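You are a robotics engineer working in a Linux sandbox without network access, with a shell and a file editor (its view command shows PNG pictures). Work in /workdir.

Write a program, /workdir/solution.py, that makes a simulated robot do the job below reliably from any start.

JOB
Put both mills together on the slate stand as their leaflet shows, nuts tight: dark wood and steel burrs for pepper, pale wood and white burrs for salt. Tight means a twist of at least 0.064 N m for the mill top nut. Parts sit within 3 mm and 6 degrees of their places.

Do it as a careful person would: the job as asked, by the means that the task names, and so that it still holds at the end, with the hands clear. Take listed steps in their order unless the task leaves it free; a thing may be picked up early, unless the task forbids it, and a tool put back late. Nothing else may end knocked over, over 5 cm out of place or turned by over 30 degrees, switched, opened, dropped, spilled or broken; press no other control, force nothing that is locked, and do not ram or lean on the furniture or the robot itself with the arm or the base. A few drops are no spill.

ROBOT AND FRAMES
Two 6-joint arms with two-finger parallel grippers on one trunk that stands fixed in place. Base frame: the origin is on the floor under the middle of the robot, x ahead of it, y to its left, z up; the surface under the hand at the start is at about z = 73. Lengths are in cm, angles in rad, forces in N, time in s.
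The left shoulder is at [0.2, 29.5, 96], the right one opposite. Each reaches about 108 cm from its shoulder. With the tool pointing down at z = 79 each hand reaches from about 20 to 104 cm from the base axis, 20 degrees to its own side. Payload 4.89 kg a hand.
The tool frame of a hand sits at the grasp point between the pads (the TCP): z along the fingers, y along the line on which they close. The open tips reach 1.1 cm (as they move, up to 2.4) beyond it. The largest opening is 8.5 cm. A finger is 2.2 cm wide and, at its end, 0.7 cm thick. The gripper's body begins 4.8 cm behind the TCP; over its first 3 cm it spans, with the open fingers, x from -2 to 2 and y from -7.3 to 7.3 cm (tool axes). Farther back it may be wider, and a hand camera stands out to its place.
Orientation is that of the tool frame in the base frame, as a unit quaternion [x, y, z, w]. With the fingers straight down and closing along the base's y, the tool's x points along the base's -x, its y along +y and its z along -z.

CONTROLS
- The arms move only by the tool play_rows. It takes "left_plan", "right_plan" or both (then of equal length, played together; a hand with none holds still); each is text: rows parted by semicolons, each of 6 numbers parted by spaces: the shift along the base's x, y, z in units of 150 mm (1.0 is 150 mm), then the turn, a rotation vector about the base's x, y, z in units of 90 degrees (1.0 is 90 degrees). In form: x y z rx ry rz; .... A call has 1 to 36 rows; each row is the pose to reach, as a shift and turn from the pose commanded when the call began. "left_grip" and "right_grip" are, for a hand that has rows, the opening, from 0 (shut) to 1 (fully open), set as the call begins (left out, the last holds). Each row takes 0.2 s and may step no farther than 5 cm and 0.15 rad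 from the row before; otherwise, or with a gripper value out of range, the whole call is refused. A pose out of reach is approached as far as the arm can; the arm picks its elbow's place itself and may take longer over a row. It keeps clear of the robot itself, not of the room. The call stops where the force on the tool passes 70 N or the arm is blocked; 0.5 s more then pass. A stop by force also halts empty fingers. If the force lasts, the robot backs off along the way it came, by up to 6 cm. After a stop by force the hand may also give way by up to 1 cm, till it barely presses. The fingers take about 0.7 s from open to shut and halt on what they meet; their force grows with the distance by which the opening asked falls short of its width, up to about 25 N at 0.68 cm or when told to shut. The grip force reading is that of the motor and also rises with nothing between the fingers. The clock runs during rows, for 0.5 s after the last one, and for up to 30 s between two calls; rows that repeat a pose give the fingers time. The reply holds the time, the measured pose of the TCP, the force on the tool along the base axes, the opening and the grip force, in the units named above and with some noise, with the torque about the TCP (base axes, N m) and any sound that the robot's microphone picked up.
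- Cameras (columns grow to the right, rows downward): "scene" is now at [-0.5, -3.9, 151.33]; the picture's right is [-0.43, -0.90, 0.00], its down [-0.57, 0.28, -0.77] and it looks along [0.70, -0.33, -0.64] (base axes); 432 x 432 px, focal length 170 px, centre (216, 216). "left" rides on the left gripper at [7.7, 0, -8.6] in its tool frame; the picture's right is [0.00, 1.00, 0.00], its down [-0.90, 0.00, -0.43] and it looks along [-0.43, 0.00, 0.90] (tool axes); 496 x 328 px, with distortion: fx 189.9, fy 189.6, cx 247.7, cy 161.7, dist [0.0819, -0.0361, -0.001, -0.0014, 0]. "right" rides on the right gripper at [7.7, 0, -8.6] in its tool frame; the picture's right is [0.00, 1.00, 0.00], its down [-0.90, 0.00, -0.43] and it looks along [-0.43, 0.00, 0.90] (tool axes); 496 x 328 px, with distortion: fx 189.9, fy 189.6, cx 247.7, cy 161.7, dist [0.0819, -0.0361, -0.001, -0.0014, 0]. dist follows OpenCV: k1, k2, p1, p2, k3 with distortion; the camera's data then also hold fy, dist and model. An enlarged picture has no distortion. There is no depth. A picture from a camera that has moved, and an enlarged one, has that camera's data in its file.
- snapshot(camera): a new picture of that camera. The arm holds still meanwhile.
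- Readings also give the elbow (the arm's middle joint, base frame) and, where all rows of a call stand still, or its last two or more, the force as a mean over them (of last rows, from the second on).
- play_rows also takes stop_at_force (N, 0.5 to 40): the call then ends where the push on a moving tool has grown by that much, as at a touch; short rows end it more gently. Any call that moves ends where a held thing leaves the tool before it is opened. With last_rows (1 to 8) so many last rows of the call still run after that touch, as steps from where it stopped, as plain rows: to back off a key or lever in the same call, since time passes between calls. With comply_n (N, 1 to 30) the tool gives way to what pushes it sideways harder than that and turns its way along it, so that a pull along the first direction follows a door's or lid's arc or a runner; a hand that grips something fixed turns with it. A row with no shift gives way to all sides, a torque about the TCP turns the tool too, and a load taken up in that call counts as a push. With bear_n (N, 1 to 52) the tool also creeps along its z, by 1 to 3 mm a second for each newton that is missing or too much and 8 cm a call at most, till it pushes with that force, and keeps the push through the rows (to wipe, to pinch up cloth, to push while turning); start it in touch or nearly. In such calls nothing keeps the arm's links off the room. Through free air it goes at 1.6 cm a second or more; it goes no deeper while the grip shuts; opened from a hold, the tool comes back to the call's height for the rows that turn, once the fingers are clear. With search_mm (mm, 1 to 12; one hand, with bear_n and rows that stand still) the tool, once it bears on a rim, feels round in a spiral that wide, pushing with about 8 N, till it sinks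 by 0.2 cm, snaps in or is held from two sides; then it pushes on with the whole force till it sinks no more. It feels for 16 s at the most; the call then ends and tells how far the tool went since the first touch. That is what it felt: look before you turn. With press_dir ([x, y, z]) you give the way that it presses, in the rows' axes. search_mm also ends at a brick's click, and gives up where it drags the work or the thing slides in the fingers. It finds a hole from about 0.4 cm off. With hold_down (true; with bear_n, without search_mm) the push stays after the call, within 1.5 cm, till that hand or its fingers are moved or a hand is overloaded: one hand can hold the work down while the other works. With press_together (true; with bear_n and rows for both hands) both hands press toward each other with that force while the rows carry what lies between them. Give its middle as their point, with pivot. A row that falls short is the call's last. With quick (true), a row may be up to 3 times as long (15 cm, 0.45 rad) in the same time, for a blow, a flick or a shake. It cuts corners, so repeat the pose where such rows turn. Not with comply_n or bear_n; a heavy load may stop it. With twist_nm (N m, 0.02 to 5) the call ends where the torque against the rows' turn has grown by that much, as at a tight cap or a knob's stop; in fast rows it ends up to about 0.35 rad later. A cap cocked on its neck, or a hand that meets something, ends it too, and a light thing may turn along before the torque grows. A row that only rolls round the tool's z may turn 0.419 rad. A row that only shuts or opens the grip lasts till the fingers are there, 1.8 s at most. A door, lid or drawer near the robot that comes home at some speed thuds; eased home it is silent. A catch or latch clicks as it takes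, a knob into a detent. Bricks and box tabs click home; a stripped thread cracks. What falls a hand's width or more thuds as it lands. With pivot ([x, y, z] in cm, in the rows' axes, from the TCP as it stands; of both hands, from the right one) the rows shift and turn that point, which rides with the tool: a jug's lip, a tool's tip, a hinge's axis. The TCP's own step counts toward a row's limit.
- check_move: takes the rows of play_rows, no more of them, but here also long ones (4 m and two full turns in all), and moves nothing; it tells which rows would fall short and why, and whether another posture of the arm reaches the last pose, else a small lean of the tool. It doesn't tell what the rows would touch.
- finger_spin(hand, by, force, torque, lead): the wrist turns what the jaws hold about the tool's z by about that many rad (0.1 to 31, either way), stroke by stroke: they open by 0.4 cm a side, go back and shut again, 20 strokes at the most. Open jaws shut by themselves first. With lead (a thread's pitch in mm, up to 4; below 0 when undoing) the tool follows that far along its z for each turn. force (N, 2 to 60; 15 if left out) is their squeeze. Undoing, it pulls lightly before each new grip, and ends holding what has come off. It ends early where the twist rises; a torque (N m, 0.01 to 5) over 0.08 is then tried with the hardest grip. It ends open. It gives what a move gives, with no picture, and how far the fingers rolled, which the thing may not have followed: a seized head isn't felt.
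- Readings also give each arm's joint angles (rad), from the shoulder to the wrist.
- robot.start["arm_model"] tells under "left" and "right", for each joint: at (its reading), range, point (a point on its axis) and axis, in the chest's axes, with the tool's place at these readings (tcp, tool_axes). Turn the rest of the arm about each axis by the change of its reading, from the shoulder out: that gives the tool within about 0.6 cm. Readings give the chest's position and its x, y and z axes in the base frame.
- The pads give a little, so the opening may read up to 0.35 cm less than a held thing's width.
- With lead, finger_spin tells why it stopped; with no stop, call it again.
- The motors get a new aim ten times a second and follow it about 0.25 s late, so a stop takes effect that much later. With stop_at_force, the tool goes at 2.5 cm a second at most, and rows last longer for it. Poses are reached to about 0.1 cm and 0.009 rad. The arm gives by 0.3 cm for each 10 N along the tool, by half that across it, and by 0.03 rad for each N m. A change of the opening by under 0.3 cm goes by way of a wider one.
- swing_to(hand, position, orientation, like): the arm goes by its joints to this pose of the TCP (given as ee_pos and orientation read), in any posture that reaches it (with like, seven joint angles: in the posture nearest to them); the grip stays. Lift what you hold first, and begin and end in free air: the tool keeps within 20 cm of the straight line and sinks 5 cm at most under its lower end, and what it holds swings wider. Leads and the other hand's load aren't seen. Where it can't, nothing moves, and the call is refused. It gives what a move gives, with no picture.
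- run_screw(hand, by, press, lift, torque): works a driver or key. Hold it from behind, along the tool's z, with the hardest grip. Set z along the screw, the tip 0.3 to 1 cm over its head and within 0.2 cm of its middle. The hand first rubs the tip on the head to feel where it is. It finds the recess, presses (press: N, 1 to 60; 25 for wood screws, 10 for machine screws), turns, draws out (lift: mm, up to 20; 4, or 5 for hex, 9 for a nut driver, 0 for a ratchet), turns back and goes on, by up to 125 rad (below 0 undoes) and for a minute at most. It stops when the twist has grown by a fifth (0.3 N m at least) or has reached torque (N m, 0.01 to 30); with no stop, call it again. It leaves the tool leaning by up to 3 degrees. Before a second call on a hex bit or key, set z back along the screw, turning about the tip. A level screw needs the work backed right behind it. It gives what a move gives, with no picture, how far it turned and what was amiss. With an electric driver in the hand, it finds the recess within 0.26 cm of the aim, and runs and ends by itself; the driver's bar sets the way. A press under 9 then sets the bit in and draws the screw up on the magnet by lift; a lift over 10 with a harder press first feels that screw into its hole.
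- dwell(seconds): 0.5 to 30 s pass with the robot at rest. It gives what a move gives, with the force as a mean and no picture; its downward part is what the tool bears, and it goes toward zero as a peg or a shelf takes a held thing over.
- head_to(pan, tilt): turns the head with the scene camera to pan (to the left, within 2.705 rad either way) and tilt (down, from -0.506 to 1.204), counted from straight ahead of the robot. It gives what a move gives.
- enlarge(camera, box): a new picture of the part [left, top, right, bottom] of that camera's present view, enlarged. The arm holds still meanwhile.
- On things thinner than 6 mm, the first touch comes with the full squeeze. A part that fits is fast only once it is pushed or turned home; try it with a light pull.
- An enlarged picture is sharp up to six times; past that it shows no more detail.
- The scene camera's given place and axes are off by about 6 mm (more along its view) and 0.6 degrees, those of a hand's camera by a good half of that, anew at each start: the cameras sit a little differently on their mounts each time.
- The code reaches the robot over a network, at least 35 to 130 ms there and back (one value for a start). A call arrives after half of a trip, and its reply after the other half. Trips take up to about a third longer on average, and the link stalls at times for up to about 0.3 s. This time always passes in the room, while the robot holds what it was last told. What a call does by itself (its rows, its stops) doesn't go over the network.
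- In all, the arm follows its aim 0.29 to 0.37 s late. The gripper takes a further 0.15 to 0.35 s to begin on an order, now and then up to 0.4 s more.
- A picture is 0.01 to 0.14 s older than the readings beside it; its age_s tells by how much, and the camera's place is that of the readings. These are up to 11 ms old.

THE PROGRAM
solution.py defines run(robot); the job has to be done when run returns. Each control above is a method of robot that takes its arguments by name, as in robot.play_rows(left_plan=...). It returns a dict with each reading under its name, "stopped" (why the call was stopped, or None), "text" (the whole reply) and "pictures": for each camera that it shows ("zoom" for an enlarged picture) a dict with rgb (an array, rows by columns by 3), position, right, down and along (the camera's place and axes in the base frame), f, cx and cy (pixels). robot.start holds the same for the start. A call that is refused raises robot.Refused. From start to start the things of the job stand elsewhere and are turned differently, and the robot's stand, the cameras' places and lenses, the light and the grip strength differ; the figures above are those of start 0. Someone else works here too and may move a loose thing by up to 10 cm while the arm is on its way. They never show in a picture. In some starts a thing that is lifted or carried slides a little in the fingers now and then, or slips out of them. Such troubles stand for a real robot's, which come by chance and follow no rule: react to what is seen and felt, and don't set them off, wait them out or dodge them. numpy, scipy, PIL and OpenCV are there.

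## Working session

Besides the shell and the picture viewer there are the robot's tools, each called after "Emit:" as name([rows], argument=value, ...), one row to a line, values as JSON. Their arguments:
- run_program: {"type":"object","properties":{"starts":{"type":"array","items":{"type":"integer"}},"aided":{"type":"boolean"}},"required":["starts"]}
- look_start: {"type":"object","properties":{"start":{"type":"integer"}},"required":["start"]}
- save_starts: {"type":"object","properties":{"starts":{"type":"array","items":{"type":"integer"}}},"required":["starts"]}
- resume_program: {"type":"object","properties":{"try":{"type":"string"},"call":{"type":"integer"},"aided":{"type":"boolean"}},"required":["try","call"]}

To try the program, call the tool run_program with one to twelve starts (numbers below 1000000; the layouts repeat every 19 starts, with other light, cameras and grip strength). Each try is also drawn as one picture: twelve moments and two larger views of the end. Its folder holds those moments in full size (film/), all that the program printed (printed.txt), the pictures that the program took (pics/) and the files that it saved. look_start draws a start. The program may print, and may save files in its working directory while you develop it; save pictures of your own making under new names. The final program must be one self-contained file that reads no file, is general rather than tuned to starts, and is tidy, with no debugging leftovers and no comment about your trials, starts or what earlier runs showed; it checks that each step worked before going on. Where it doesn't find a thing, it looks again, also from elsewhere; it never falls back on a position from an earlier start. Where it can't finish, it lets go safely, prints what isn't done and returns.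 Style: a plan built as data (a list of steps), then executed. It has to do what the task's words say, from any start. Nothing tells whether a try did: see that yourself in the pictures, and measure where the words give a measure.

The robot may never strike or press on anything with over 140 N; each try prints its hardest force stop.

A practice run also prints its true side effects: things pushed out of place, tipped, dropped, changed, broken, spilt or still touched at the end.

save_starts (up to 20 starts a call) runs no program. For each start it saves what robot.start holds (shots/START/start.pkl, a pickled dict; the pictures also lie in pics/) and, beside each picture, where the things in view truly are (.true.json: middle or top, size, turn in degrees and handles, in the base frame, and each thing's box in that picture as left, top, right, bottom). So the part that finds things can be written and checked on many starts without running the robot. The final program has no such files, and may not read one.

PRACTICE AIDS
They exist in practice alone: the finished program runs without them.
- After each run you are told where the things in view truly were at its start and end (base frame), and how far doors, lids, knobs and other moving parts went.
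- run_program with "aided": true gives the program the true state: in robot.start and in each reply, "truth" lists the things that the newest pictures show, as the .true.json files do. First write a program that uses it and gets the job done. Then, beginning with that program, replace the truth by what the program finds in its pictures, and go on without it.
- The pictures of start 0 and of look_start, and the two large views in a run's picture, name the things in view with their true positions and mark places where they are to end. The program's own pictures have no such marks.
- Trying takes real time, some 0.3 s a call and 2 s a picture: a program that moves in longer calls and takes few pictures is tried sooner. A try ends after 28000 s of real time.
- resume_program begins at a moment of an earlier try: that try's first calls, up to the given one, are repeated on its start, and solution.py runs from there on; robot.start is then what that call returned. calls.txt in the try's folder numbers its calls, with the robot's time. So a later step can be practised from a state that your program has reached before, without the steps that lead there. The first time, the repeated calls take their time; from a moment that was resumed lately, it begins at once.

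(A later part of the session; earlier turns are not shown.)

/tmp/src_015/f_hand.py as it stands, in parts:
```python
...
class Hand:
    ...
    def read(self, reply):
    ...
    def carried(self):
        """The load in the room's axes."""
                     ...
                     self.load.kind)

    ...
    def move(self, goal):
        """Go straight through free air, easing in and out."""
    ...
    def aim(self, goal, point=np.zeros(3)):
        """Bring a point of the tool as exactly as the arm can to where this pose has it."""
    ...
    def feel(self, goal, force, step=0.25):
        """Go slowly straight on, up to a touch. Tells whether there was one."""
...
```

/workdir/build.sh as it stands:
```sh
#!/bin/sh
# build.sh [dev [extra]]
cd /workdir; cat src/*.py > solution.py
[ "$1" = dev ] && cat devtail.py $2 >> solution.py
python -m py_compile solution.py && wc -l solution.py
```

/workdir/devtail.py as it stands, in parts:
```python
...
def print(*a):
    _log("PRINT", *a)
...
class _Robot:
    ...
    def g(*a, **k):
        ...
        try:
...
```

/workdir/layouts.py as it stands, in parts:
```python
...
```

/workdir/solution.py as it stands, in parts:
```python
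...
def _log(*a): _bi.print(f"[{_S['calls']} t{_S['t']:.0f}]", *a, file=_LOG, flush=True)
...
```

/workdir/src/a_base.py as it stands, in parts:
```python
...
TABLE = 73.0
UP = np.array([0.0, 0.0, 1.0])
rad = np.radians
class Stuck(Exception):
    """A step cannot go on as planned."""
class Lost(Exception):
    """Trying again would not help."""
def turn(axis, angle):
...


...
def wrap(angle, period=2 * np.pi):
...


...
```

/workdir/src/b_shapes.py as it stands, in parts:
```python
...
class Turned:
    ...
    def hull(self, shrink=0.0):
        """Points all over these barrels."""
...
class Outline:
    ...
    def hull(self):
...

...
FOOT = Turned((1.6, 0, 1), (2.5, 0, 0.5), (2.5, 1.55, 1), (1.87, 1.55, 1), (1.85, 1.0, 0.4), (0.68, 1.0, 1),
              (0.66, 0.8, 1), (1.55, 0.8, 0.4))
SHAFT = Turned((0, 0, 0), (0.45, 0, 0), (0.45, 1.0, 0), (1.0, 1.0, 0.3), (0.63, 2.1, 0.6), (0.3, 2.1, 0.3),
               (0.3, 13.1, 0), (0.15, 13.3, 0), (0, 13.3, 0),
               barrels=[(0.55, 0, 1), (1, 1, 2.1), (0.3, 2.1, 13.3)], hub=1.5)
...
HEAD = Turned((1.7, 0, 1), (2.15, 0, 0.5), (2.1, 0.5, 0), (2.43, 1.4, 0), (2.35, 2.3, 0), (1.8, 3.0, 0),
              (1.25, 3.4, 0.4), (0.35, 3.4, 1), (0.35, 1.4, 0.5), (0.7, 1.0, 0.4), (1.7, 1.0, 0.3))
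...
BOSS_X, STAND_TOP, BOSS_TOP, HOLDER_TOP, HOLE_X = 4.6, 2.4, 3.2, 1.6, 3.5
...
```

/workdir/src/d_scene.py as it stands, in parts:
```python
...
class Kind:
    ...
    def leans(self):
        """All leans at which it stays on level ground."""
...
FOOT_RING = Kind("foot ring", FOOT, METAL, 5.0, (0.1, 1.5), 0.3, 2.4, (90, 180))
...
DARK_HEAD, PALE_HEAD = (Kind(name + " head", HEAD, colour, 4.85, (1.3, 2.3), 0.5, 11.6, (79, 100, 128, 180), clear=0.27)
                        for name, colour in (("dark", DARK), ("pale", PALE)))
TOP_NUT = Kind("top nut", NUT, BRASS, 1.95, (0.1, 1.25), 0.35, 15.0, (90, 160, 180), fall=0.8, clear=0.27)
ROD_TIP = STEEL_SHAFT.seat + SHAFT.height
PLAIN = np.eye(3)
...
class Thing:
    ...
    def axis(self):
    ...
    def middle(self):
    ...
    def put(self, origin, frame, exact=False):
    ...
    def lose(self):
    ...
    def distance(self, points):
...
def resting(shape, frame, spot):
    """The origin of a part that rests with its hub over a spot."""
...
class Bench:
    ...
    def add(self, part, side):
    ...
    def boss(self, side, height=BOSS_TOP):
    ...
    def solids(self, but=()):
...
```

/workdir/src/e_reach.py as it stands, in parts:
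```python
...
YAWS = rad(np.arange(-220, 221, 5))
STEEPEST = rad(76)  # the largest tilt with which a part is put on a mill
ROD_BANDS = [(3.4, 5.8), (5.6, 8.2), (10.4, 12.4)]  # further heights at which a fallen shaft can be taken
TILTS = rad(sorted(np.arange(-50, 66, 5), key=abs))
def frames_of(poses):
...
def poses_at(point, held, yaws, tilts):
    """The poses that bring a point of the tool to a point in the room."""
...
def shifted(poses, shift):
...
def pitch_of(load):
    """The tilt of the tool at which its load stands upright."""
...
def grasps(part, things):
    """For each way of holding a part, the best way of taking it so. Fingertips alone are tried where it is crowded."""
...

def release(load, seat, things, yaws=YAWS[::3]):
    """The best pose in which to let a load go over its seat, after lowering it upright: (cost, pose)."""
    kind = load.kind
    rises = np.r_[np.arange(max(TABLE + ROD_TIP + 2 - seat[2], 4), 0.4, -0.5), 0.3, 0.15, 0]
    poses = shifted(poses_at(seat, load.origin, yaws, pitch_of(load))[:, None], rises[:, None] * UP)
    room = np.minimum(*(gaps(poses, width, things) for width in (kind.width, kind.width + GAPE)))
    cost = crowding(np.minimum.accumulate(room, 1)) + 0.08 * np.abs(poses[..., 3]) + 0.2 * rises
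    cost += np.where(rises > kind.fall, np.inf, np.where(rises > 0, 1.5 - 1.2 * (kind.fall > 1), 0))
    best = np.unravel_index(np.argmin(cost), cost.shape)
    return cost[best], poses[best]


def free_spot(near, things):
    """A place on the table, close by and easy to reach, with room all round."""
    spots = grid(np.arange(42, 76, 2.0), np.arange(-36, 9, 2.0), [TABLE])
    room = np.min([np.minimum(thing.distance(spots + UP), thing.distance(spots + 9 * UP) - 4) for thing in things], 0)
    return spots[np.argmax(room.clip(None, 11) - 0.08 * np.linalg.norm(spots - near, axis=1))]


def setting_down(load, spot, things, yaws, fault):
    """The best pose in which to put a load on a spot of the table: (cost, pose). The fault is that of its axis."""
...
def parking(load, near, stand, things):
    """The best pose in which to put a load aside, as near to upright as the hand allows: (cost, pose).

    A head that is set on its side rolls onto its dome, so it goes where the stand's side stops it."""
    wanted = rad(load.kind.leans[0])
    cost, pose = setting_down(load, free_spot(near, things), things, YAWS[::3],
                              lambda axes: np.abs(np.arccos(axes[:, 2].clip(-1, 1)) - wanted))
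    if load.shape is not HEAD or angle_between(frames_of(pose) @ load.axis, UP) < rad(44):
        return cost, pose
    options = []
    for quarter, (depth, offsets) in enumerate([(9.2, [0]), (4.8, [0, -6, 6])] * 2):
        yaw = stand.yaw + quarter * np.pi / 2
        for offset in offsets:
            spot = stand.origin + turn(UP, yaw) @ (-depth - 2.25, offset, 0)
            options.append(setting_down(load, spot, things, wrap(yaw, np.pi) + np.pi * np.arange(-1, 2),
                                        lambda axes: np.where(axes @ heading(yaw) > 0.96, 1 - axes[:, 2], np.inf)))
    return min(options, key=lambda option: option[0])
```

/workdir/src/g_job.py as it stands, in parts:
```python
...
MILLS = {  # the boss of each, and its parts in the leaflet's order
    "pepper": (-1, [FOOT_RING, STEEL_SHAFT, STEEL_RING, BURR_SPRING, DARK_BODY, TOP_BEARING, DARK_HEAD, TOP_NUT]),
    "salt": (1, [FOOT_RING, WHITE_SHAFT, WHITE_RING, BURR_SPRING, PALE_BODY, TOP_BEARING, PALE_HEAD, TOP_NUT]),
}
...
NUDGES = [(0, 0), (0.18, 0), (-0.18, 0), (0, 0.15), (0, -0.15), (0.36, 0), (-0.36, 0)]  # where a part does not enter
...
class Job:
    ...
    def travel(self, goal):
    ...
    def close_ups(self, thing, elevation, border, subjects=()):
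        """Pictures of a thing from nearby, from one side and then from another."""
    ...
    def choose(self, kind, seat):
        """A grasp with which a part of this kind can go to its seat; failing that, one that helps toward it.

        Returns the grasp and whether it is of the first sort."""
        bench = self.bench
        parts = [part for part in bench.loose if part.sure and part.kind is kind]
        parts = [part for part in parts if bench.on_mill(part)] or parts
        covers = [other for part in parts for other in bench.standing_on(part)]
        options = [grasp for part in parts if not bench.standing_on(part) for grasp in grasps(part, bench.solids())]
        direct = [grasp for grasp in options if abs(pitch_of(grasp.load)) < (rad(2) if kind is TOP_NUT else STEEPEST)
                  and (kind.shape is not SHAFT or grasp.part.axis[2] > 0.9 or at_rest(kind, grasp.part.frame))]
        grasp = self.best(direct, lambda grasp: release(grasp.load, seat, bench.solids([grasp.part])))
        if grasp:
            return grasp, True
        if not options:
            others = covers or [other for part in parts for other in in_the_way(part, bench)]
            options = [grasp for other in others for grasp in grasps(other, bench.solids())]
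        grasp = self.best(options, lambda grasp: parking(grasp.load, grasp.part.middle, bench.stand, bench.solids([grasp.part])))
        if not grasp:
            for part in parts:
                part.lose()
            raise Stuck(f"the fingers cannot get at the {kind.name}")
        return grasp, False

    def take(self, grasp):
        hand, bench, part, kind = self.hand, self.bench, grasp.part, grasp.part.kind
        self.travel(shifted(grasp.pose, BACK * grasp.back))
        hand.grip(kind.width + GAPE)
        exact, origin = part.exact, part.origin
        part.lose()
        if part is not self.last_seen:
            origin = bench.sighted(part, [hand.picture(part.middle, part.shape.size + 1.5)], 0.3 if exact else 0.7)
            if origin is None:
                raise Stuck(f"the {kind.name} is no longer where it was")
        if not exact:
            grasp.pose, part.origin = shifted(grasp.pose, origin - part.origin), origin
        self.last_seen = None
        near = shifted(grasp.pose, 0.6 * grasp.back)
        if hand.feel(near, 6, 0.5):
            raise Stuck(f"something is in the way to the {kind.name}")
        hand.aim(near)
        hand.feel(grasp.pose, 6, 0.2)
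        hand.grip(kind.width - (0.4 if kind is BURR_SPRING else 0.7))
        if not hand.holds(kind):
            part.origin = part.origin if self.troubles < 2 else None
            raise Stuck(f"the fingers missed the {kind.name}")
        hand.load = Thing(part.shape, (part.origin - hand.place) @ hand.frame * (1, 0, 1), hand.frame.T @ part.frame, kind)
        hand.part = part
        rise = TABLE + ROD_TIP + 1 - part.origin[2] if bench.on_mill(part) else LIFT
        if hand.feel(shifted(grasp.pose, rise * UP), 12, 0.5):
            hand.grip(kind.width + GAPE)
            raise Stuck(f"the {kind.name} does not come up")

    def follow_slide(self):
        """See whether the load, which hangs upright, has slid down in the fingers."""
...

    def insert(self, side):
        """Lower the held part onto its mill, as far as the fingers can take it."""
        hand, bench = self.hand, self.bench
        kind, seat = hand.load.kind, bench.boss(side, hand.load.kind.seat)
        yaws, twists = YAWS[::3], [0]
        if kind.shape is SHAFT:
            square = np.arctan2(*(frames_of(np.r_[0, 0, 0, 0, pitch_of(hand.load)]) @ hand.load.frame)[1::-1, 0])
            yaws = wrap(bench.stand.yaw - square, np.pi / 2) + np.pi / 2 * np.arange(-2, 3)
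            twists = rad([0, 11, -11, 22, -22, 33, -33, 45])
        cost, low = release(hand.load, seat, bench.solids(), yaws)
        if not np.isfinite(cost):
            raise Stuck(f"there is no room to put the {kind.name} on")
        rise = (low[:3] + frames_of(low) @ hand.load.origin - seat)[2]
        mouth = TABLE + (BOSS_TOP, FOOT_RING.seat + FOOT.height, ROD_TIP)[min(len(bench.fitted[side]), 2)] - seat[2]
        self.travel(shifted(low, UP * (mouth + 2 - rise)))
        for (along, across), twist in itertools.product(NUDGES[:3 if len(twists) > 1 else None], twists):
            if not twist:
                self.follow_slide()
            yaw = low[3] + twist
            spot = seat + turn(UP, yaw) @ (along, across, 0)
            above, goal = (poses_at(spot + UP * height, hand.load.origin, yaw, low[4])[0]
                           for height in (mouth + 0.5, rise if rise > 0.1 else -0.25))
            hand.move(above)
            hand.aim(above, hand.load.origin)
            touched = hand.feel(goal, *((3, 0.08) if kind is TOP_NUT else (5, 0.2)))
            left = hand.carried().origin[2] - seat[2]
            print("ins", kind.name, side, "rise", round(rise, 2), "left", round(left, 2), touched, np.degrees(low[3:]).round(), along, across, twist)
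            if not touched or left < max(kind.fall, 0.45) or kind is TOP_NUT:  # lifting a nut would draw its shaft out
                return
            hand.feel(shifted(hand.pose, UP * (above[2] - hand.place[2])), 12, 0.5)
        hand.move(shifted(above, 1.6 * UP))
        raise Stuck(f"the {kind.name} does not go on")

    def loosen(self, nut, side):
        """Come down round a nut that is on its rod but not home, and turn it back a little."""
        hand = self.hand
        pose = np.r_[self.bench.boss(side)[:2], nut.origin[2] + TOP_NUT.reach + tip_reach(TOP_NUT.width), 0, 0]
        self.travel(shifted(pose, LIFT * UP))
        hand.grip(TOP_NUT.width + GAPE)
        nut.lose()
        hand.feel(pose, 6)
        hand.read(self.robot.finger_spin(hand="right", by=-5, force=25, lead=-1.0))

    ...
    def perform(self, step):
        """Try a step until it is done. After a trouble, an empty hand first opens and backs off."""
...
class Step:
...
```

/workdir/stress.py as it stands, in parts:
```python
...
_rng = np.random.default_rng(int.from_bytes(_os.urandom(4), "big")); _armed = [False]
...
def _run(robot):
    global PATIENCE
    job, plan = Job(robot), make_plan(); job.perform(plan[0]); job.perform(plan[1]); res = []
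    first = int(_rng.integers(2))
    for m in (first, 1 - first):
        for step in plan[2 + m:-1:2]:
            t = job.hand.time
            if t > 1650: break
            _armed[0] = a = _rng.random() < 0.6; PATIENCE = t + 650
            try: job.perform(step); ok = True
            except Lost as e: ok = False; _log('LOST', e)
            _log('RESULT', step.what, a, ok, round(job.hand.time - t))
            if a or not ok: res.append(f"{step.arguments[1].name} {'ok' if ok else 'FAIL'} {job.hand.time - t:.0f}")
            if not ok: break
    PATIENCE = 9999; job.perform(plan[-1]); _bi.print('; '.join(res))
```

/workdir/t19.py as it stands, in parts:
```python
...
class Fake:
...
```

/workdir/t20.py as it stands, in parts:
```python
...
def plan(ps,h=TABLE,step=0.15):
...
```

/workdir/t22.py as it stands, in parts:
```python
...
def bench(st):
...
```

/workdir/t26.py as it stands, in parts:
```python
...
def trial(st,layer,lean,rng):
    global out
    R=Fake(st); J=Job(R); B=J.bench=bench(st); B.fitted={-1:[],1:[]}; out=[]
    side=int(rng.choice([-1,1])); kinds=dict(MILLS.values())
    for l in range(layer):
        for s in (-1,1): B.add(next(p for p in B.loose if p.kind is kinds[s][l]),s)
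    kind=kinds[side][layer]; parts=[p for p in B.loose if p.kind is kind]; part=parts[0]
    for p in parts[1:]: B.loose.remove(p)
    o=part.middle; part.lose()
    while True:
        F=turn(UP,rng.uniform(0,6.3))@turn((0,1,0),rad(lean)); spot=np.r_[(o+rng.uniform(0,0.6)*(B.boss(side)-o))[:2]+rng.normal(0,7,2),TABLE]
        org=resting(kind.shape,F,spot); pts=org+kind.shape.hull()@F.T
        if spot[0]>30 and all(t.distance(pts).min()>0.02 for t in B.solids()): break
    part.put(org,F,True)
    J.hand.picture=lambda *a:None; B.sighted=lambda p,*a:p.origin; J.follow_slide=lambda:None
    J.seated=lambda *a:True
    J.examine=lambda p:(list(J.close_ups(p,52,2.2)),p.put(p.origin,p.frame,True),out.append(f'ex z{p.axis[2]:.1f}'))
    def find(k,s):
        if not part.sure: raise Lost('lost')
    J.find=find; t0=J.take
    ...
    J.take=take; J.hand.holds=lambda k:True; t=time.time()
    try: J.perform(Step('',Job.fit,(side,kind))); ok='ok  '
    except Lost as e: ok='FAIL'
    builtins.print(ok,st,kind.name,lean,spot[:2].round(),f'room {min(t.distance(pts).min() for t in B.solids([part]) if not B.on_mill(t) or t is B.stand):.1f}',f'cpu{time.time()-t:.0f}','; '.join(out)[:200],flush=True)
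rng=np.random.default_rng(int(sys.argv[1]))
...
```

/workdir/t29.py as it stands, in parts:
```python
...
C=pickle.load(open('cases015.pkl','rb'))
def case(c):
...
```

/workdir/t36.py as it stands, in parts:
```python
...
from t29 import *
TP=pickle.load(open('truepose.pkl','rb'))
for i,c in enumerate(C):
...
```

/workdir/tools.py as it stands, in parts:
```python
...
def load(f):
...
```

```bash
cd /workdir && export OMP_NUM_THREADS=1 && sed -i 's/part.origin = part.origin if self.troubles < 2 else None/part.origin = None/' src/g_job.py && cat > t37.py <<'E'
# mock planner: inverted heads on the saved benches, and the odd drops of run 015
from t19 import *
from t29 import C,case
import dev
TP=pickle.load(open('truepose.pkl','rb'))
dev.print=lambda *a:out.append(a[0][14:50]) if a[0].startswith('Trying') else None
def go(B,part,side,label):
    global out
    R=Fake(0); J=Job(R); J.bench=B; out=[]
    J.hand.picture=lambda *a:None; B.sighted=lambda p,*a:p.origin; J.follow_slide=lambda:None; J.seated=lambda *a:True
    J.examine=lambda p:(list(J.close_ups(p,52,2.2)),p.put(p.origin,p.frame,True),out.append(f'ex z{p.axis[2]:.1f} {p.middle[:2].round()}'))
    def find(k,s):
        if not part.sure: raise Lost('lost')
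    J.find=find; t0=J.take
    def take(g): out.append(f'{"" if g.part is part else g.part.kind.name} c{g.cost:.1f} y{np.degrees(g.pose[3]):.0f} t{np.degrees(g.pose[4]):.0f} p{np.degrees(pitch_of(g.load)):.0f} h{-g.load.origin@g.load.axis:.0f}'); R.armed=True; R.closing=False; t0(g)
    J.take=take; J.hand.holds=lambda k:True; t=time.time()
    try: J.perform(Step('',Job.fit,(side,part.kind))); ok='ok  '
    except Lost as e: ok='FAIL'
    builtins.print(ok,label,part.kind.name,f'cpu{time.time()-t:.0f}','; '.join(out)[:220],flush=True)
if sys.argv[1]=='head':
  rng=np.random.default_rng(1)
  for st in [0,1,2,3,4,5,6,7,9,11,13,16,18]:
    B=bench(st); side=int(rng.choice([-1,1])); kinds=dict(MILLS.values())
    for l in range(6):
        for s in (-1,1): B.add(next(p for p in B.loose if p.kind is kinds[s][l]),s)
    part=next(p for p in B.loose if p.kind is kinds[side][6]); o=part.middle; part.lose(); F=turn((0,1,0),np.pi)
    if side==1: B.add(next(p for p in B.loose if p.kind is DARK_HEAD),-1)
    while True:
        spot=np.r_[(o+rng.uniform(0,0.6)*(B.boss(side)-o))[:2]+rng.normal(0,7,2),TABLE]; org=resting(HEAD,F,spot)
        if spot[0]>30 and all(t.distance(org+HEAD.hull()@F.T).min()>0.02 for t in B.solids()): break
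    part.put(org,F,True); go(B,part,side,f'{st} {spot[:2].round()}')
else:
  for i in TP:
    if i==47: continue
    B,part,_=case(C[i]); part.put(*TP[i],True); n={FOOT:0,SHAFT:1}[part.shape]
    side=next(s for s,ks in MILLS.values() if ks[n] is part.kind and len(B.fitted[s])==n); go(B,part,side,f"{i} {C[i]['truth']['tilt']}")
E
(timeout 570 python t37.py head > /tmp/o1 2>&1 &  timeout 570 python t37.py odd > /tmp/o2 2>&1; wait); cat /tmp/o1 /tmp/o2
```

```text
ok   0 [77.  3.] dark head cpu40  c4.2 y125 t65 p-115 h1; ex z0.2 [ 59. -29.];  c2.1 y0 t-10 p-89 h2; ex z1.0 [ 44. -36.];  c1.1 y0 t0 p0 h3
ok   1 [ 73. -44.] pale head cpu64  c3.4 y-100 t-40 p140 h0; ex z0.2 [ 67. -11.];  c2.7 y-86 t-20 p-99 h2; ex z0.2 [ 59. -23.];  c2.2 y0 t-5 p-84 h2; ex z1.0 [ 46. -22.];  c1.1 y0 t0 p0 h3
ok   2 [ 55. -11.] dark head cpu51  c2.9 y0 t-45 p135 h1; ex z0.2 [ 72. -14.];  c2.2 y-101 t-10 p-89 h2; ex z1.0 [64.  0.];  c1.1 y0 t0 p0 h3
ok   3 [ 69. -55.] pale head cpu64  c2.9 y0 t-45 p135 h1; ex z0.2 [ 67. -21.];  c2.2 y-86 t-20 p-99 h2; ex z0.2 [ 62. -39.];  c2.0 y0 t-10 p-89 h2; ex z1.0 [ 48. -36.];  c1.1 y0 t0 p0 h3
ok   4 [ 64. -21.] dark head cpu50  c2.9 y0 t-45 p135 h1; ex z0.2 [ 73. -13.];  c2.2 y-86 t-10 p-89 h2; ex z1.0 [68.  2.];  c1.1 y0 t0 p0 h3
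ok   5 [ 45. -21.] pale head cpu64  c2.9 y-25 t-45 p135 h1; ex z0.2 [ 57. -10.];  c2.5 y-86 t-20 p-99 h2; ex z0.2 [ 50. -21.];  c3.2 y0 t0 p-79 h2; ex z1.0 [50.  4.];  c1.1 y0 t0 p0 h3
ok   6 [ 58. -39.] pale head cpu70  c2.9 y-20 t-45 p135 h1; ex z0.2 [ 68. -12.];  c2.2 y-101 t-20 p-99 h2; ex z0.2 [ 58. -27.];  c2.0 y-14 t-10 p-89 h2; ex z1.0 [48. -4.];  c1.1 y0 t0 p0 h3
ok   7 [ 48. -38.] pale head cpu62  c2.8 y65 t-40 p140 h1; ex z0.2 [ 57. -14.];  c2.4 y-86 t-20 p-99 h2; ex z0.2 [ 49. -26.];  c3.1 y0 t0 p-79 h2; ex z1.0 [50. -0.];  c1.1 y0 t0 p0 h3
ok   9 [ 43. -22.] dark head cpu61  c2.9 y-55 t-45 p135 h1; ex z0.2 [ 47. -38.];  c2.3 y86 t-10 p-89 h2; ex z1.0 [ 46. -10.];  c1.1 y0 t0 p0 h3
ok   0 39 foot ring cpu9  c1.2 y-6 t0 p40 h3
ok   4 85 white burr shaft cpu12  c1.9 y-0 t5 p-80 h10; ex z-0.1 [ 46. -24.];  c2.3 y6 t20 p-73 h9
FAIL 5 83 steel burr shaft cpu150  c2.5 y18 t0 p83 h12; ex z-0.1 [ 46. -30.];  c1.2 y-25 t0 p93 h11; ex z-0.1 [ 42. -30.];  c1.1 y-25 t0 p93 h4; ex z-0.1 [ 44. -30.];  c1.1 y3 t0 p93 h4; ex z-0.1 [ 46. -30.];  c1.2 y3 t0 p93 h11; ex z-0.1 [ 42. -30.];  c
ok   11 79 steel burr shaft cpu9  c1.7 y26 t0 p-81 h12; ex z-0.1 [68.  8.];  c2.6 y6 t20 p-73 h9
ok   13 102 white burr shaft cpu9  c1.0 y6 t0 p-102 h11; ex z-0.1 [58.  8.];  c2.3 y6 t20 p-73 h9
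ok   14 93 steel burr shaft cpu6  c1.6 y-63 t0 p93 h7; ex z-0.1 [ 46. -12.];  c2.3 y3 t-20 p73 h9
ok   18 80 white burr shaft cpu8  c1.3 y-3 t0 p-79 h12; ex z-0.1 [ 52. -20.];  c2.3 y6 t20 p-73 h9
ok   24 101 white burr shaft cpu15  c3.1 y61 t0 p-100 h9; ex z-0.1 [64.  8.];  c2.3 y6 t20 p-73 h9
ok   27 126 foot ring cpu32  c2.9 y66 t-25 p98 h1; ex z1.0 [48. -0.];  c1.2 y0 t0 p0 h2
ok   28 24 foot ring cpu9 foot ring c1.2 y0 t0 p0 h2
ok   29 82 steel burr shaft cpu31 ex z0.9 [ 68. -14.]; foot ring c3.0 y-23 t0 p24 h3; ex z1.0 [ 44. -10.];  c1.4 y-50 t0 p83 h12; ex z-0.1 [42.  8.];  c2.3 y3 t-20 p73 h9
ok   30 78 white burr shaft cpu10  c1.4 y-1 t-5 p-84 h12; ex z-0.1 [ 44. -10.];  c2.3 y6 t20 p-73 h9
FAIL 34 93 white burr shaft cpu4 the fingers cannot get at the white 
ok   35 69 white burr shaft cpu16  c1.5 y10 t-10 p-80 h8; ex z-0.1 [58.  8.];  c2.3 y6 t20 p-73 h9
ok   36 93 steel burr shaft cpu20  c1.6 y-89 t0 p94 h9; ex z-0.1 [58.  8.];  c2.3 y3 t-20 p73 h9
ok   42 93 steel burr shaft cpu25  c1.2 y-74 t0 p93 h11; ex z-0.1 [58. -8.];  c2.3 y3 t-20 p73 h9
ok   48 44 foot ring cpu11  c1.0 y-38 t0 p45 h3
ok   50 93 steel burr shaft cpu17  c1.2 y89 t5 p98 h5; ex z-0.1 [ 52. -10.];  c2.3 y3 t-20 p73 h9
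```

```bash
cd /workdir && export OMP_NUM_THREADS=1 && cat > /tmp/x.py <<'E'
import sys; sys.path.insert(0,'/workdir')
from t29 import *
TP=pickle.load(open('truepose.pkl','rb'))
for i in (5,4,13,14,29,50):
    B,part,_=case(C[i]); side=-1 if 'steel' in part.kind.name else 1; seat=B.boss(side,2.5)
    for pitch in (73,-73,60,-60):
        load=Thing(SHAFT,None,None,part.kind); R=frames_of(np.r_[0,0,0,0,rad(pitch)]); load.frame=R.T@PLAIN; load.origin=np.array([0,0,0.8])-load.axis*9.3
        ok=[int(round(np.degrees(y))) for y in YAWS[::3] if np.isfinite(release(load,seat,B.solids(),[y])[0])]
        print(i,pitch,ok)
B,part,_=case(C[5])
for yaw in (0,90,180,270):
  F=turn(UP,rad(yaw))@turn((0,1,0),rad(93.3)); part.put(resting(SHAFT,F,np.array([46,-30,73.])),F)
  print(yaw,[(round(g.cost,1),round(np.degrees(g.pose[3])),round(np.degrees(pitch_of(g.load))),round(-g.load.origin@g.load.axis)) for g in grasps(part,B.solids()) if abs(pitch_of(g.load))<STEEPEST])
E
python /tmp/x.py
```

```text
5 73 [-85, -70, 80, 95, 140, 155]
5 -73 [-100, -85, -40, -25, -10, 5, 95, 110]
5 60 [-145, -130, -115, -100, -85, -70, -55, -40, 80, 95, 110, 125, 140, 155]
5 -60 [-100, -85, -70, -55, -40, -25, -10, 5, 20, 35, 50, 65, 80, 95, 110, 140]
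4 73 [155]
4 -73 [-25, -10]
4 60 [-160, -145, -130, -40, -25, 155]
4 -60 [-25, -10, 5, 20, 35, 50, 140]
13 73 [-160, -145, 50, 65, 80, 125, 140]
13 -73 [-130, -115, -100, -55, -40, -25, -10, 5, 20, 35]
13 60 [-160, -145, -130, -115, -40, 35, 50, 65, 80, 95, 110, 125, 140]
13 -60 [-145, -130, -115, -100, -85, -70, -55, -40, -25, -10, 5, 20, 35, 50, 65]
14 73 [-145, -115, -85, -70, -55, 95, 140, 155]
14 -73 [-85, -40, -25, -10, 5, 20, 35, 65, 95, 110, 125]
14 60 [-145, -130, -115, -100, -85, -70, -55, 80, 95, 110, 125, 140, 155]
14 -60 [-100, -85, -70, -55, -40, -25, -10, 5, 20, 35, 50, 65, 80, 95, 110, 125]
29 73 [-145, -130, -85, -70, -55, 65, 80, 95, 140]
29 -73 [-115, -100, -85, -40, 35, 50, 95, 110, 125]
29 60 [-145, -130, -115, -100, -85, -70, -55, -40, -25, -10, 50, 65, 80, 95, 110, 125, 140, 155]
29 -60 [-130, -115, -100, -85, -70, -55, -40, -25, -10, 5, 20, 35, 50, 65, 80, 95, 110, 125]
50 73 [50, 65, 80, 95, 125, 140]
50 -73 [-115, -100, -85, -55, -40, -25, -10, 5, 20]
50 60 [-160, -25, -10, 5, 20, 35, 50, 65, 80, 95, 110, 125, 140, 155]
50 -60 [-145, -130, -115, -100, -85, -70, -55, -40, -25, -10, 5, 20]
0 [(np.float64(2.3), 0, -73, 9), (np.float64(2.7), 0, -68, 9), (np.float64(3.2), 0, -63, 9), (np.float64(3.3), 0, -58, 10), (np.float64(3.7), 0, -53, 10), (np.float64(4.5), 0, -43, 10)]
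90 [(np.float64(2.5), -90, 73, 9), (np.float64(2.5), 90, -73, 9), (np.float64(2.9), -90, 68, 9), (np.float64(2.9), 90, -68, 9), (np.float64(3.4), -90, 63, 9), (np.float64(3.3), 90, -63, 9), (np.float64(3.5), 90, -58, 10), (np.float64(3.8), 90, -53, 10)]
180 []
270 [(np.float64(2.5), -90, -73, 9), (np.float64(3.3), -90, -68, 9)]
```

```bash
cd /workdir && export OMP_NUM_THREADS=1 && python - <<'E'
p='/workdir/src/e_reach.py'; s=open(p).read()
s=s.replace("def release(load, seat, things, yaws=YAWS[::3]):","def release(load, seat, things, yaws):")
s=s.replace('''def free_spot(near, things):''','''def entries(load, seat, stand, things):
    """The clear ways of putting a load on, in the order in which to try them: (cost of them all, poses).

    A shaft is turned step by step till its square end enters."""
    yaws = [YAWS[::3]]
    if load.shape is SHAFT:
        square = np.arctan2(*(frames_of(np.r_[0, 0, 0, 0, pitch_of(load)]) @ load.frame)[1::-1, 0])
        yaws = wrap(stand.yaw - square + TWISTS, np.pi / 2)[:, None] + np.pi / 2 * np.arange(-2, 3)
    costs, poses = map(np.array, zip(*(release(load, seat, things, these) for these in yaws)))
    clear = np.isfinite(costs)
    return (costs[clear].mean() + 0.7 * (~clear).sum() if clear.any() else np.inf), poses[clear]


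def free_spot(near, things):''')
s=s.replace('''ROD_BANDS =''','''TWISTS = rad([0, 11, -11, 22, -22, 33, -33, 45])
ROD_BANDS =''')
s=s.replace('''    wanted = rad(load.kind.leans[0])
    cost, pose = setting_down(load, free_spot(near, things), things, YAWS[::3],
                              lambda axes: np.abs(np.arccos(axes[:, 2].clip(-1, 1)) - wanted))
''','''    wanted = turn((0, 1, 0), rad(load.kind.leans[0]))[:, 2]
    cost, pose = setting_down(load, free_spot(near, things), things, YAWS[::3],
                              lambda axes: np.arccos((axes @ wanted).clip(-1, 1)))
''')
s=s.replace('''    """The best pose in which to put a load aside, as near to upright as the hand allows: (cost, pose).

    A head''','''    """The best pose in which to put a load aside: (cost, pose).

    It is put as near to upright as the hand allows; a shaft is laid pointing away from the robot.
    A head''')
open(p,'w').write(s)
p='/workdir/src/g_job.py'; s=open(p).read()
def between(a,b): return s[s.index(a):s.index(b)]
s=s.replace("lambda grasp: release(grasp.load, seat, bench.solids([grasp.part])))","lambda grasp: entries(grasp.load, seat, bench.stand, bench.solids([grasp.part])))")
s=s.replace(between('    def insert(self','    def loosen('),'''    def insert(self, side):
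        """Lower the held part onto its mill, as far as the fingers can take it."""
        hand, bench = self.hand, self.bench
        kind, seat = hand.load.kind, bench.boss(side, hand.load.kind.seat)
        _, poses = entries(hand.load, seat, bench.stand, bench.solids())
        if not len(poses):
            raise Stuck(f"there is no room to put the {kind.name} on")
        mouth = TABLE + (BOSS_TOP, FOOT_RING.seat + FOOT.height, ROD_TIP)[min(len(bench.fitted[side]), 2)] - seat[2]
        rises = (poses[:, :3] + frames_of(poses) @ hand.load.origin - seat)[:, 2]
        yaw = np.inf
        for nudge, (low, rise) in itertools.product(NUDGES[:3 if kind.shape is SHAFT else None], zip(poses, rises)):
            if abs(low[3] - yaw) > 0.45:
                self.travel(shifted(low, UP * (mouth + 2 - rise)))
            if low[3] == poses[0, 3]:
                self.follow_slide()
            yaw, tilt = low[3:]
            spot = seat + turn(UP, yaw) @ (*nudge, 0)
            above, goal = (poses_at(spot + UP * height, hand.load.origin, yaw, tilt)[0]
                           for height in (mouth + 0.5, rise if rise > 0.1 else -0.25))
            hand.move(above)
            hand.aim(above, hand.load.origin)
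            touched = hand.feel(goal, *((3, 0.08) if kind is TOP_NUT else (5, 0.2)))
            left = hand.carried().origin[2] - seat[2]
            print("ins", kind.name, side, "rise", round(rise, 2), "left", round(left, 2), touched, np.degrees(low[3:]).round(), nudge)
            if not touched or left < max(kind.fall, 0.45) or kind is TOP_NUT:  # lifting a nut would draw its shaft out
                return
            hand.feel(shifted(hand.pose, UP * (above[2] - hand.place[2])), 12, 0.5)
        hand.move(shifted(above, 1.6 * UP))
        raise Stuck(f"the {kind.name} does not go on")

''')
open(p,'w').write(s)
E
grep -h "PRINT ins.*shaft" runs/014*/log.txt runs/015*/log.txt | cut -d' ' -f5- | sed -E 's/np.float64//g' | awk '{print}' | cut -c1-110 | head -70
(timeout 570 python t19.py 0 1 2 3 4 5 6 7 9 11 13 16 18 > /tmp/o1 2>&1 &  timeout 570 python t37.py odd > /tmp/o2 2>&1; wait); cut -c1-250 /tmp/o1 /tmp/o2
```

```text
steel burr shaft -1 rise 0.0 left 0.01 True [-11.  -0.] 0 0 0.0
white burr shaft 1 rise 0.0 left 0.03 False [-6.  0.] 0 0 0.0
steel burr shaft -1 rise 0.0 left 0.01 True [-1. -0.] 0 0 0.0
white burr shaft 1 rise 0.0 left 0.04 True [-4. -0.] 0 0 0.0
steel burr shaft -1 rise 0.0 left 0.03 True [-12.   0.] 0 0 0.0
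white burr shaft 1 rise 0.0 left 0.05 True [-10.  -0.] 0 0 0.0
steel burr shaft -1 rise 0.0 left 0.04 False [4. 0.] 0 0 0.0
white burr shaft 1 rise 0.0 left 0.03 True [ 1. -0.] 0 0 0.0
steel burr shaft -1 rise 0.0 left 0.03 True [-2.  0.] 0 0 0.0
white burr shaft 1 rise 0.0 left 0.03 True [-3. -0.] 0 0 0.0
steel burr shaft -1 rise 0.0 left 0.03 False [9. 0.] 0 0 0.0
white burr shaft 1 rise 0.0 left 0.05 False [8. 0.] 0 0 0.0
steel burr shaft -1 rise 0.0 left 0.04 False [-6.  0.] 0 0 0.0
white burr shaft 1 rise 0.0 left 0.04 True [-8. -0.] 0 0 0.0
steel burr shaft -1 rise 0.0 left 0.05 True [-8.  0.] 0 0 0.0
white burr shaft 1 rise 0.0 left 0.03 False [-9.  0.] 0 0 0.0
steel burr shaft -1 rise 0.0 left 0.0 True [-2.  0.] 0 0 0.0
steel burr shaft -1 rise 0.0 left -0.18 False [ -6. -58.] 0 0 0.0
white burr shaft 1 rise 0.0 left 0.02 True [-6.  0.] 0 0 0.0
steel burr shaft -1 rise 0.0 left 1.75 True [-87. -74.] 0 0 0.0
steel burr shaft -1 rise 0.0 left 1.76 True [-87. -74.] 0 0 0.19198621771937624
steel burr shaft -1 rise 0.0 left 1.76 True [-87. -74.] 0 0 -0.19198621771937624
steel burr shaft -1 rise 0.0 left 1.8 False [-87. -74.] 0 0 0.3839724354387525
steel burr shaft -1 rise 0.0 left 0.25 True [88. 74.] 0 0 0.0
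steel burr shaft -1 rise 0.0 left 0.57 True [30. -0.] 0 0 0.0
steel burr shaft -1 rise 0.0 left 0.1 True [30. -0.] 0 0 0.19198621771937624
white burr shaft 1 rise 0.0 left 0.52 True [ -1. -73.] 0 0 0.0
white burr shaft 1 rise 0.0 left 0.15 True [ -1. -73.] 0 0 0.19198621771937624
steel burr shaft -1 rise 0.0 left 0.02 True [-9. -0.] 0 0 0.0
white burr shaft 1 rise 0.3 left 0.46 False [ -1. -73.] 0 0 0.0
white burr shaft 1 rise 0.0 left 0.61 True [-10.   1.] 0 0 0.0
white burr shaft 1 rise 0.0 left 0.14 True [-10.   1.] 0 0 0.19198621771937624
steel burr shaft -1 rise 0.0 left 0.04 True [ 4. -0.] 0 0 0.0
white burr shaft 1 rise 0.0 left 0.56 True [-90. -74.] 0 0 0.0
white burr shaft 1 rise 0.0 left 0.6 True [-90. -74.] 0 0 0.19198621771937624
white burr shaft 1 rise 0.0 left 0.19 True [-90. -74.] 0 0 -0.19198621771937624
steel burr shaft -1 rise 0.0 left 0.02 True [0. 0.] 0 0 0.0
steel burr shaft -1 rise 0.0 left -0.21 False [-83. -74.] 0 0 0.0
white burr shaft 1 rise 0.0 left 0.05 True [ 4. -0.] 0 0 0.0
steel burr shaft -1 rise 0.0 left -0.37 False [94. 73.] 0 0 0.0
white burr shaft 1 rise 0.0 left 0.01 True [-0.  0.] 0 0 0.0
Traceback (most recent call last):
  File "/workdir/t19.py", line 50, in <module>
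    for st in map(int,sys.argv[1:]): test(st)
                                     ~~~~^^^^
  File "/workdir/t19.py", line 42, in test
    try: J.perform(step)
         ~~~~~~~~~^^^^^^
  File "/workdir/src/g_job.py", line 373, in perform
    if step.action(self, *step.arguments):
       ~~~~~~~~~~~^^^^^^^^^^^^^^^^^^^^^^^
  File "/workdir/src/g_job.py", line 342, in fit
    self.insert(side)
    ~~~~~~~~~~~^^^^^^
  File "/workdir/src/g_job.py", line 258, in insert
    self.follow_slide()
    ~~~~~~~~~~~~~~~~~^^
  File "/workdir/src/g_job.py", line 219, in follow_slide
    origin, _, score = refine(held.shape, held.origin - 0.3 * UP, held.frame, [picture], [slide(UP)], 0.7, 0.1, 0.02)
                       ~~~~~~^^^^^^^^^^^^^^^^^^^^^^^^^^^^^^^^^^^^^^^^^^^^^^^^^^^^^^^^^^^^^^^^^^^^^^^^^^^^^^^^^^^^^^^^
  File "/workdir/src/c_vision.py", line 170, in refine
    best = moves[np.argmax(match(shape, origin, frame, pictures, moves[:, :3], spins, max(0.8 * step, 0.04)))]
                           ~~~~~^^^^^^^^^^^^^^^^^^^^^^^^^^^^^^^^^^^^^^^^^^^^^^^^^^^^^^^^^^^^^^^^^^^^^^^^^^^^
  File "/workdir/src/c_vision.py", line 116, in match
    eye = tuple(picture.eye)
                ^^^^^^^^^^^
AttributeError: 'NoneType' object has no attribute 'eye'
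ok   0 39 foot ring cpu9  c1.2 y-6 t0 p40 h3
ok   4 85 white burr shaft cpu16  c1.9 y-0 t5 p-80 h10; ex z-0.1 [ 46. -24.];  c2.7 y6 t25 p-68 h9
ok   5 83 steel burr shaft cpu13  c2.7 y-162 t0 p-83 h12; ex z-0.1 [ 46. -30.];  c2.7 y6 t25 p-68 h9
ok   11 79 steel burr shaft cpu11  c1.7 y26 t0 p-81 h12; ex z-0.1 [68.  8.];  c2.6 y6 t20 p-73 h9
ok   13 102 white burr shaft cpu11  c1.0 y6 t0 p-102 h11; ex z-0.1 [58.  8.];  c2.3 y6 t20 p-73 h9
ok   14 93 steel burr shaft cpu6  c1.7 y117 t0 p-93 h7; ex z-0.1 [ 46. -12.];  c2.3 y6 t20 p-73 h9
ok   18 80 white burr shaft cpu11  c1.3 y-3 t0 p-79 h12; ex z-0.1 [ 52. -20.];  c2.3 y6 t20 p-73 h9
ok   24 101 white burr shaft cpu18  c3.1 y61 t0 p-100 h9; ex z-0.1 [64.  8.];  c3.3 y186 t-25 p68 h9
ok   27 126 foot ring cpu34  c2.9 y66 t-25 p98 h1; ex z1.0 [48. -0.];  c1.2 y0 t0 p0 h2
ok   28 24 foot ring cpu11 foot ring c1.2 y0 t0 p0 h2
ok   29 82 steel burr shaft cpu34 ex z0.9 [ 68. -14.]; foot ring c3.0 y-23 t0 p24 h3; ex z1.0 [ 44. -10.];  c1.5 y130 t0 p-83 h12; ex z-0.1 [42.  8.];  c2.3 y6 t20 p-73 h9
ok   30 78 white burr shaft cpu10  c1.4 y-1 t-5 p-84 h12; ex z-0.1 [ 44. -10.];  c2.7 y6 t25 p-68 h9
FAIL 34 93 white burr shaft cpu3 the fingers cannot get at the white 
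ok   35 69 white burr shaft cpu13  c1.5 y10 t-10 p-80 h8; ex z-0.1 [58.  8.];  c2.7 y6 t25 p-68 h9
ok   36 93 steel burr shaft cpu21  c1.6 y91 t0 p-94 h9; ex z-0.1 [58.  8.];  c2.3 y6 t20 p-73 h9
ok   42 93 steel burr shaft cpu27  c1.2 y106 t0 p-93 h11; ex z-0.1 [58. -8.];  c2.7 y6 t25 p-68 h9
ok   48 44 foot ring cpu10  c1.0 y-38 t0 p45 h3
ok   50 93 steel burr shaft cpu20  c1.1 y-91 t0 p-93 h4; ex z-0.1 [ 52. -10.];  c2.3 y6 t20 p-73 h9
```

```bash
cd /workdir && export OMP_NUM_THREADS=1 && sed -i 's/^    J.hand.picture=lambda \*a:None$/    J.hand.picture=lambda *a:None; J.follow_slide=lambda:None; J.hand.holds=lambda k:True/' t19.py && (timeout 570 python t19.py 0 1 2 3 4 5 6 7 9 11 13 16 18 > /tmp/o1 2>&1 &  timeout 570 python t22.py 0 1 3 4 9 11 13 15 16 6 7 > /tmp/o2 2>&1; wait); cut -c1-250 /tmp/o1 /tmp/o2
```

```text
Traceback (most recent call last):
  File "/workdir/t22.py", line 36, in <module>
    for st in map(int,sys.argv[1:]): first(st)
                                     ~~~~~^^^^
  File "/workdir/t22.py", line 16, in first
    for batch in B.propose(ps,0.9): W.update(batch); t.append(time.time())
                 ~~~~~~~~~^^^^^^^^
TypeError: Bench.propose() missing 1 required positional argument: 'thorough'
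```

```bash
cd /workdir && export OMP_NUM_THREADS=1 && sed -i 's/B.propose(ps,0.9)/B.propose(ps,0.9,False)/' t22.py && (timeout 400 python -u t19.py 6 13 0 2 > /tmp/o1 2>&1 &  timeout 400 python -u t22.py 0 1 3 4 9 11 13 15 16 6 7 > /tmp/o2 2>&1; wait); cut -c1-250 /tmp/o1 /tmp/o2
```

```text
6 100 simt 629 261 pale body c1.5 y-40 t-10; EXAMINE; EXAMINE; spring c4.5 y-90 t-40; dark body c2.0 y0 t-25; pale body c2.0 y0 t-25; top bearing c1.8 y50 t15; pale head c1.3 y-10 t-5
13 115 simt 647 268 EXAMINE; steel burr r c2.5 y0 t30; dark body c2.0 y0 t-25; pale body c2.0 y0 t-25; pale head c2.1 y-55 t-25; top nut c2.0 y-60 t-15; EXAMINE
0 91 simt 634 263 foot ring c1.4 y5 t5; spring c2.2 y-65 t-30; spring c2.3 y96 t15; dark body c2.0 y0 t-25; pale body c2.0 y-35 t-25; top bearing c1.8 y-60 t-15; top nut c2.2 y65 t20; EXAMINE
0 t [12.  8. 27. 11.  0.] MB 265 walls [[48.6, -60.9], [104.7, 10.8]] stand (array([-0.09,  0.08]), np.float64(0.5)) True hold [90, -85]
     16 ['top nut [ 68.2 -49.8  73.8] d32.66 m2.25 z1.0', 'spring [55.7 13.3 73.6] d0.12 m1.57 z0.0']
1 t [11.  8. 24.  9.  0.] MB 265 walls [[49.5, -60.9], [105.3, 17.4]] stand (array([ 0.03, -0.02]), np.float64(-0.0)) True hold [-91, 90]
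     16 ['top nut [ 64.8 -36.1  73.8] d34.40 m1.66 z1.0', 'spring [ 73.3 -30.4  74.1] d0.28 m0.99 z1.0']
3 t [10.  8. 21.  9.  0.] MB 265 walls [[70.8, -70.2], [109.8, 14.7]] stand (array([0.06, 0.06]), np.float64(-0.2)) True hold [86, -90]
     17 []
4 t [10.  8. 21.  9.  0.] MB 265 walls [[66.9, -60.6]] stand (array([-0.02,  0.03]), np.float64(0.2)) True hold [92, -90]
     17 []
9 t [10.  8. 23.  8.  0.] MB 265 walls [[53.7, -75.3], [105.0, 17.4]] stand (array([-0.02,  0.02]), np.float64(-0.3)) True hold [-88, 91]
     16 ['top nut [ 60.4 -43.7  73.8] d42.58 m2.32 z1.0']
11 t [10.  8. 26.  9.  0.] MB 271 walls [[48.0, -65.7], [99.9, 16.8]] stand (array([-0.09, -0.01]), np.float64(-0.3)) True hold [90, -90]
     16 ['top nut [ 65.3 -37.1  73.8] d38.22 m2.04 z1.0']
13 t [ 8.  6. 22. 10.  9.  0.] MB 271 walls [[48.9, -70.5], [100.2, 19.8]] stand (array([-0.02, -0.08]), np.float64(-0.3)) True hold [91, -90]
     16 ['dark head [ 43.  -40.8  74.7] d0.32 m1.14 z1.0', 'top nut [ 55.1 -63.2  73.8] d58.27 m1.99 z1.0', 'top bearing [ 53.5 -41.2  73.8] d0.35 m1.14 z1.0']
```

```bash
cd /workdir && python - <<'E'
s=open('stress.py').read()
s=s[:s.index("    first = int(")]+'''    m = int(_rng.integers(2))
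    for step in plan[2:6] + plan[6 + m:16:2]:
        t = job.hand.time
        if t > 1800: break
        _armed[0] = a = _rng.random() < {SHAFT: 0.8, FOOT: 0.3, HEAD: 1.0}.get(step.arguments[1].shape, 0.15); PATIENCE = t + 700
        try: job.perform(step); ok = True
        except Lost as e: ok = False; _log('LOST', e)
        _log('RESULT', step.what, a, ok, round(job.hand.time - t))
        if a or not ok: res.append(f"{step.arguments[1].name} {'ok' if ok else 'FAIL'} {job.hand.time - t:.0f}")
        if not ok and step.arguments[0] == plan[2 + m].arguments[0]: break
    PATIENCE = 9999; job.perform(plan[-1]); _bi.print('; '.join(res))
'''
open('stress.py','w').write(s)
E
./build.sh dev stress.py && cp solution.py sol_016.py && rm -rf /tmp/src_016 && cp -r src /tmp/src_016
```

```text
1860 solution.py
```

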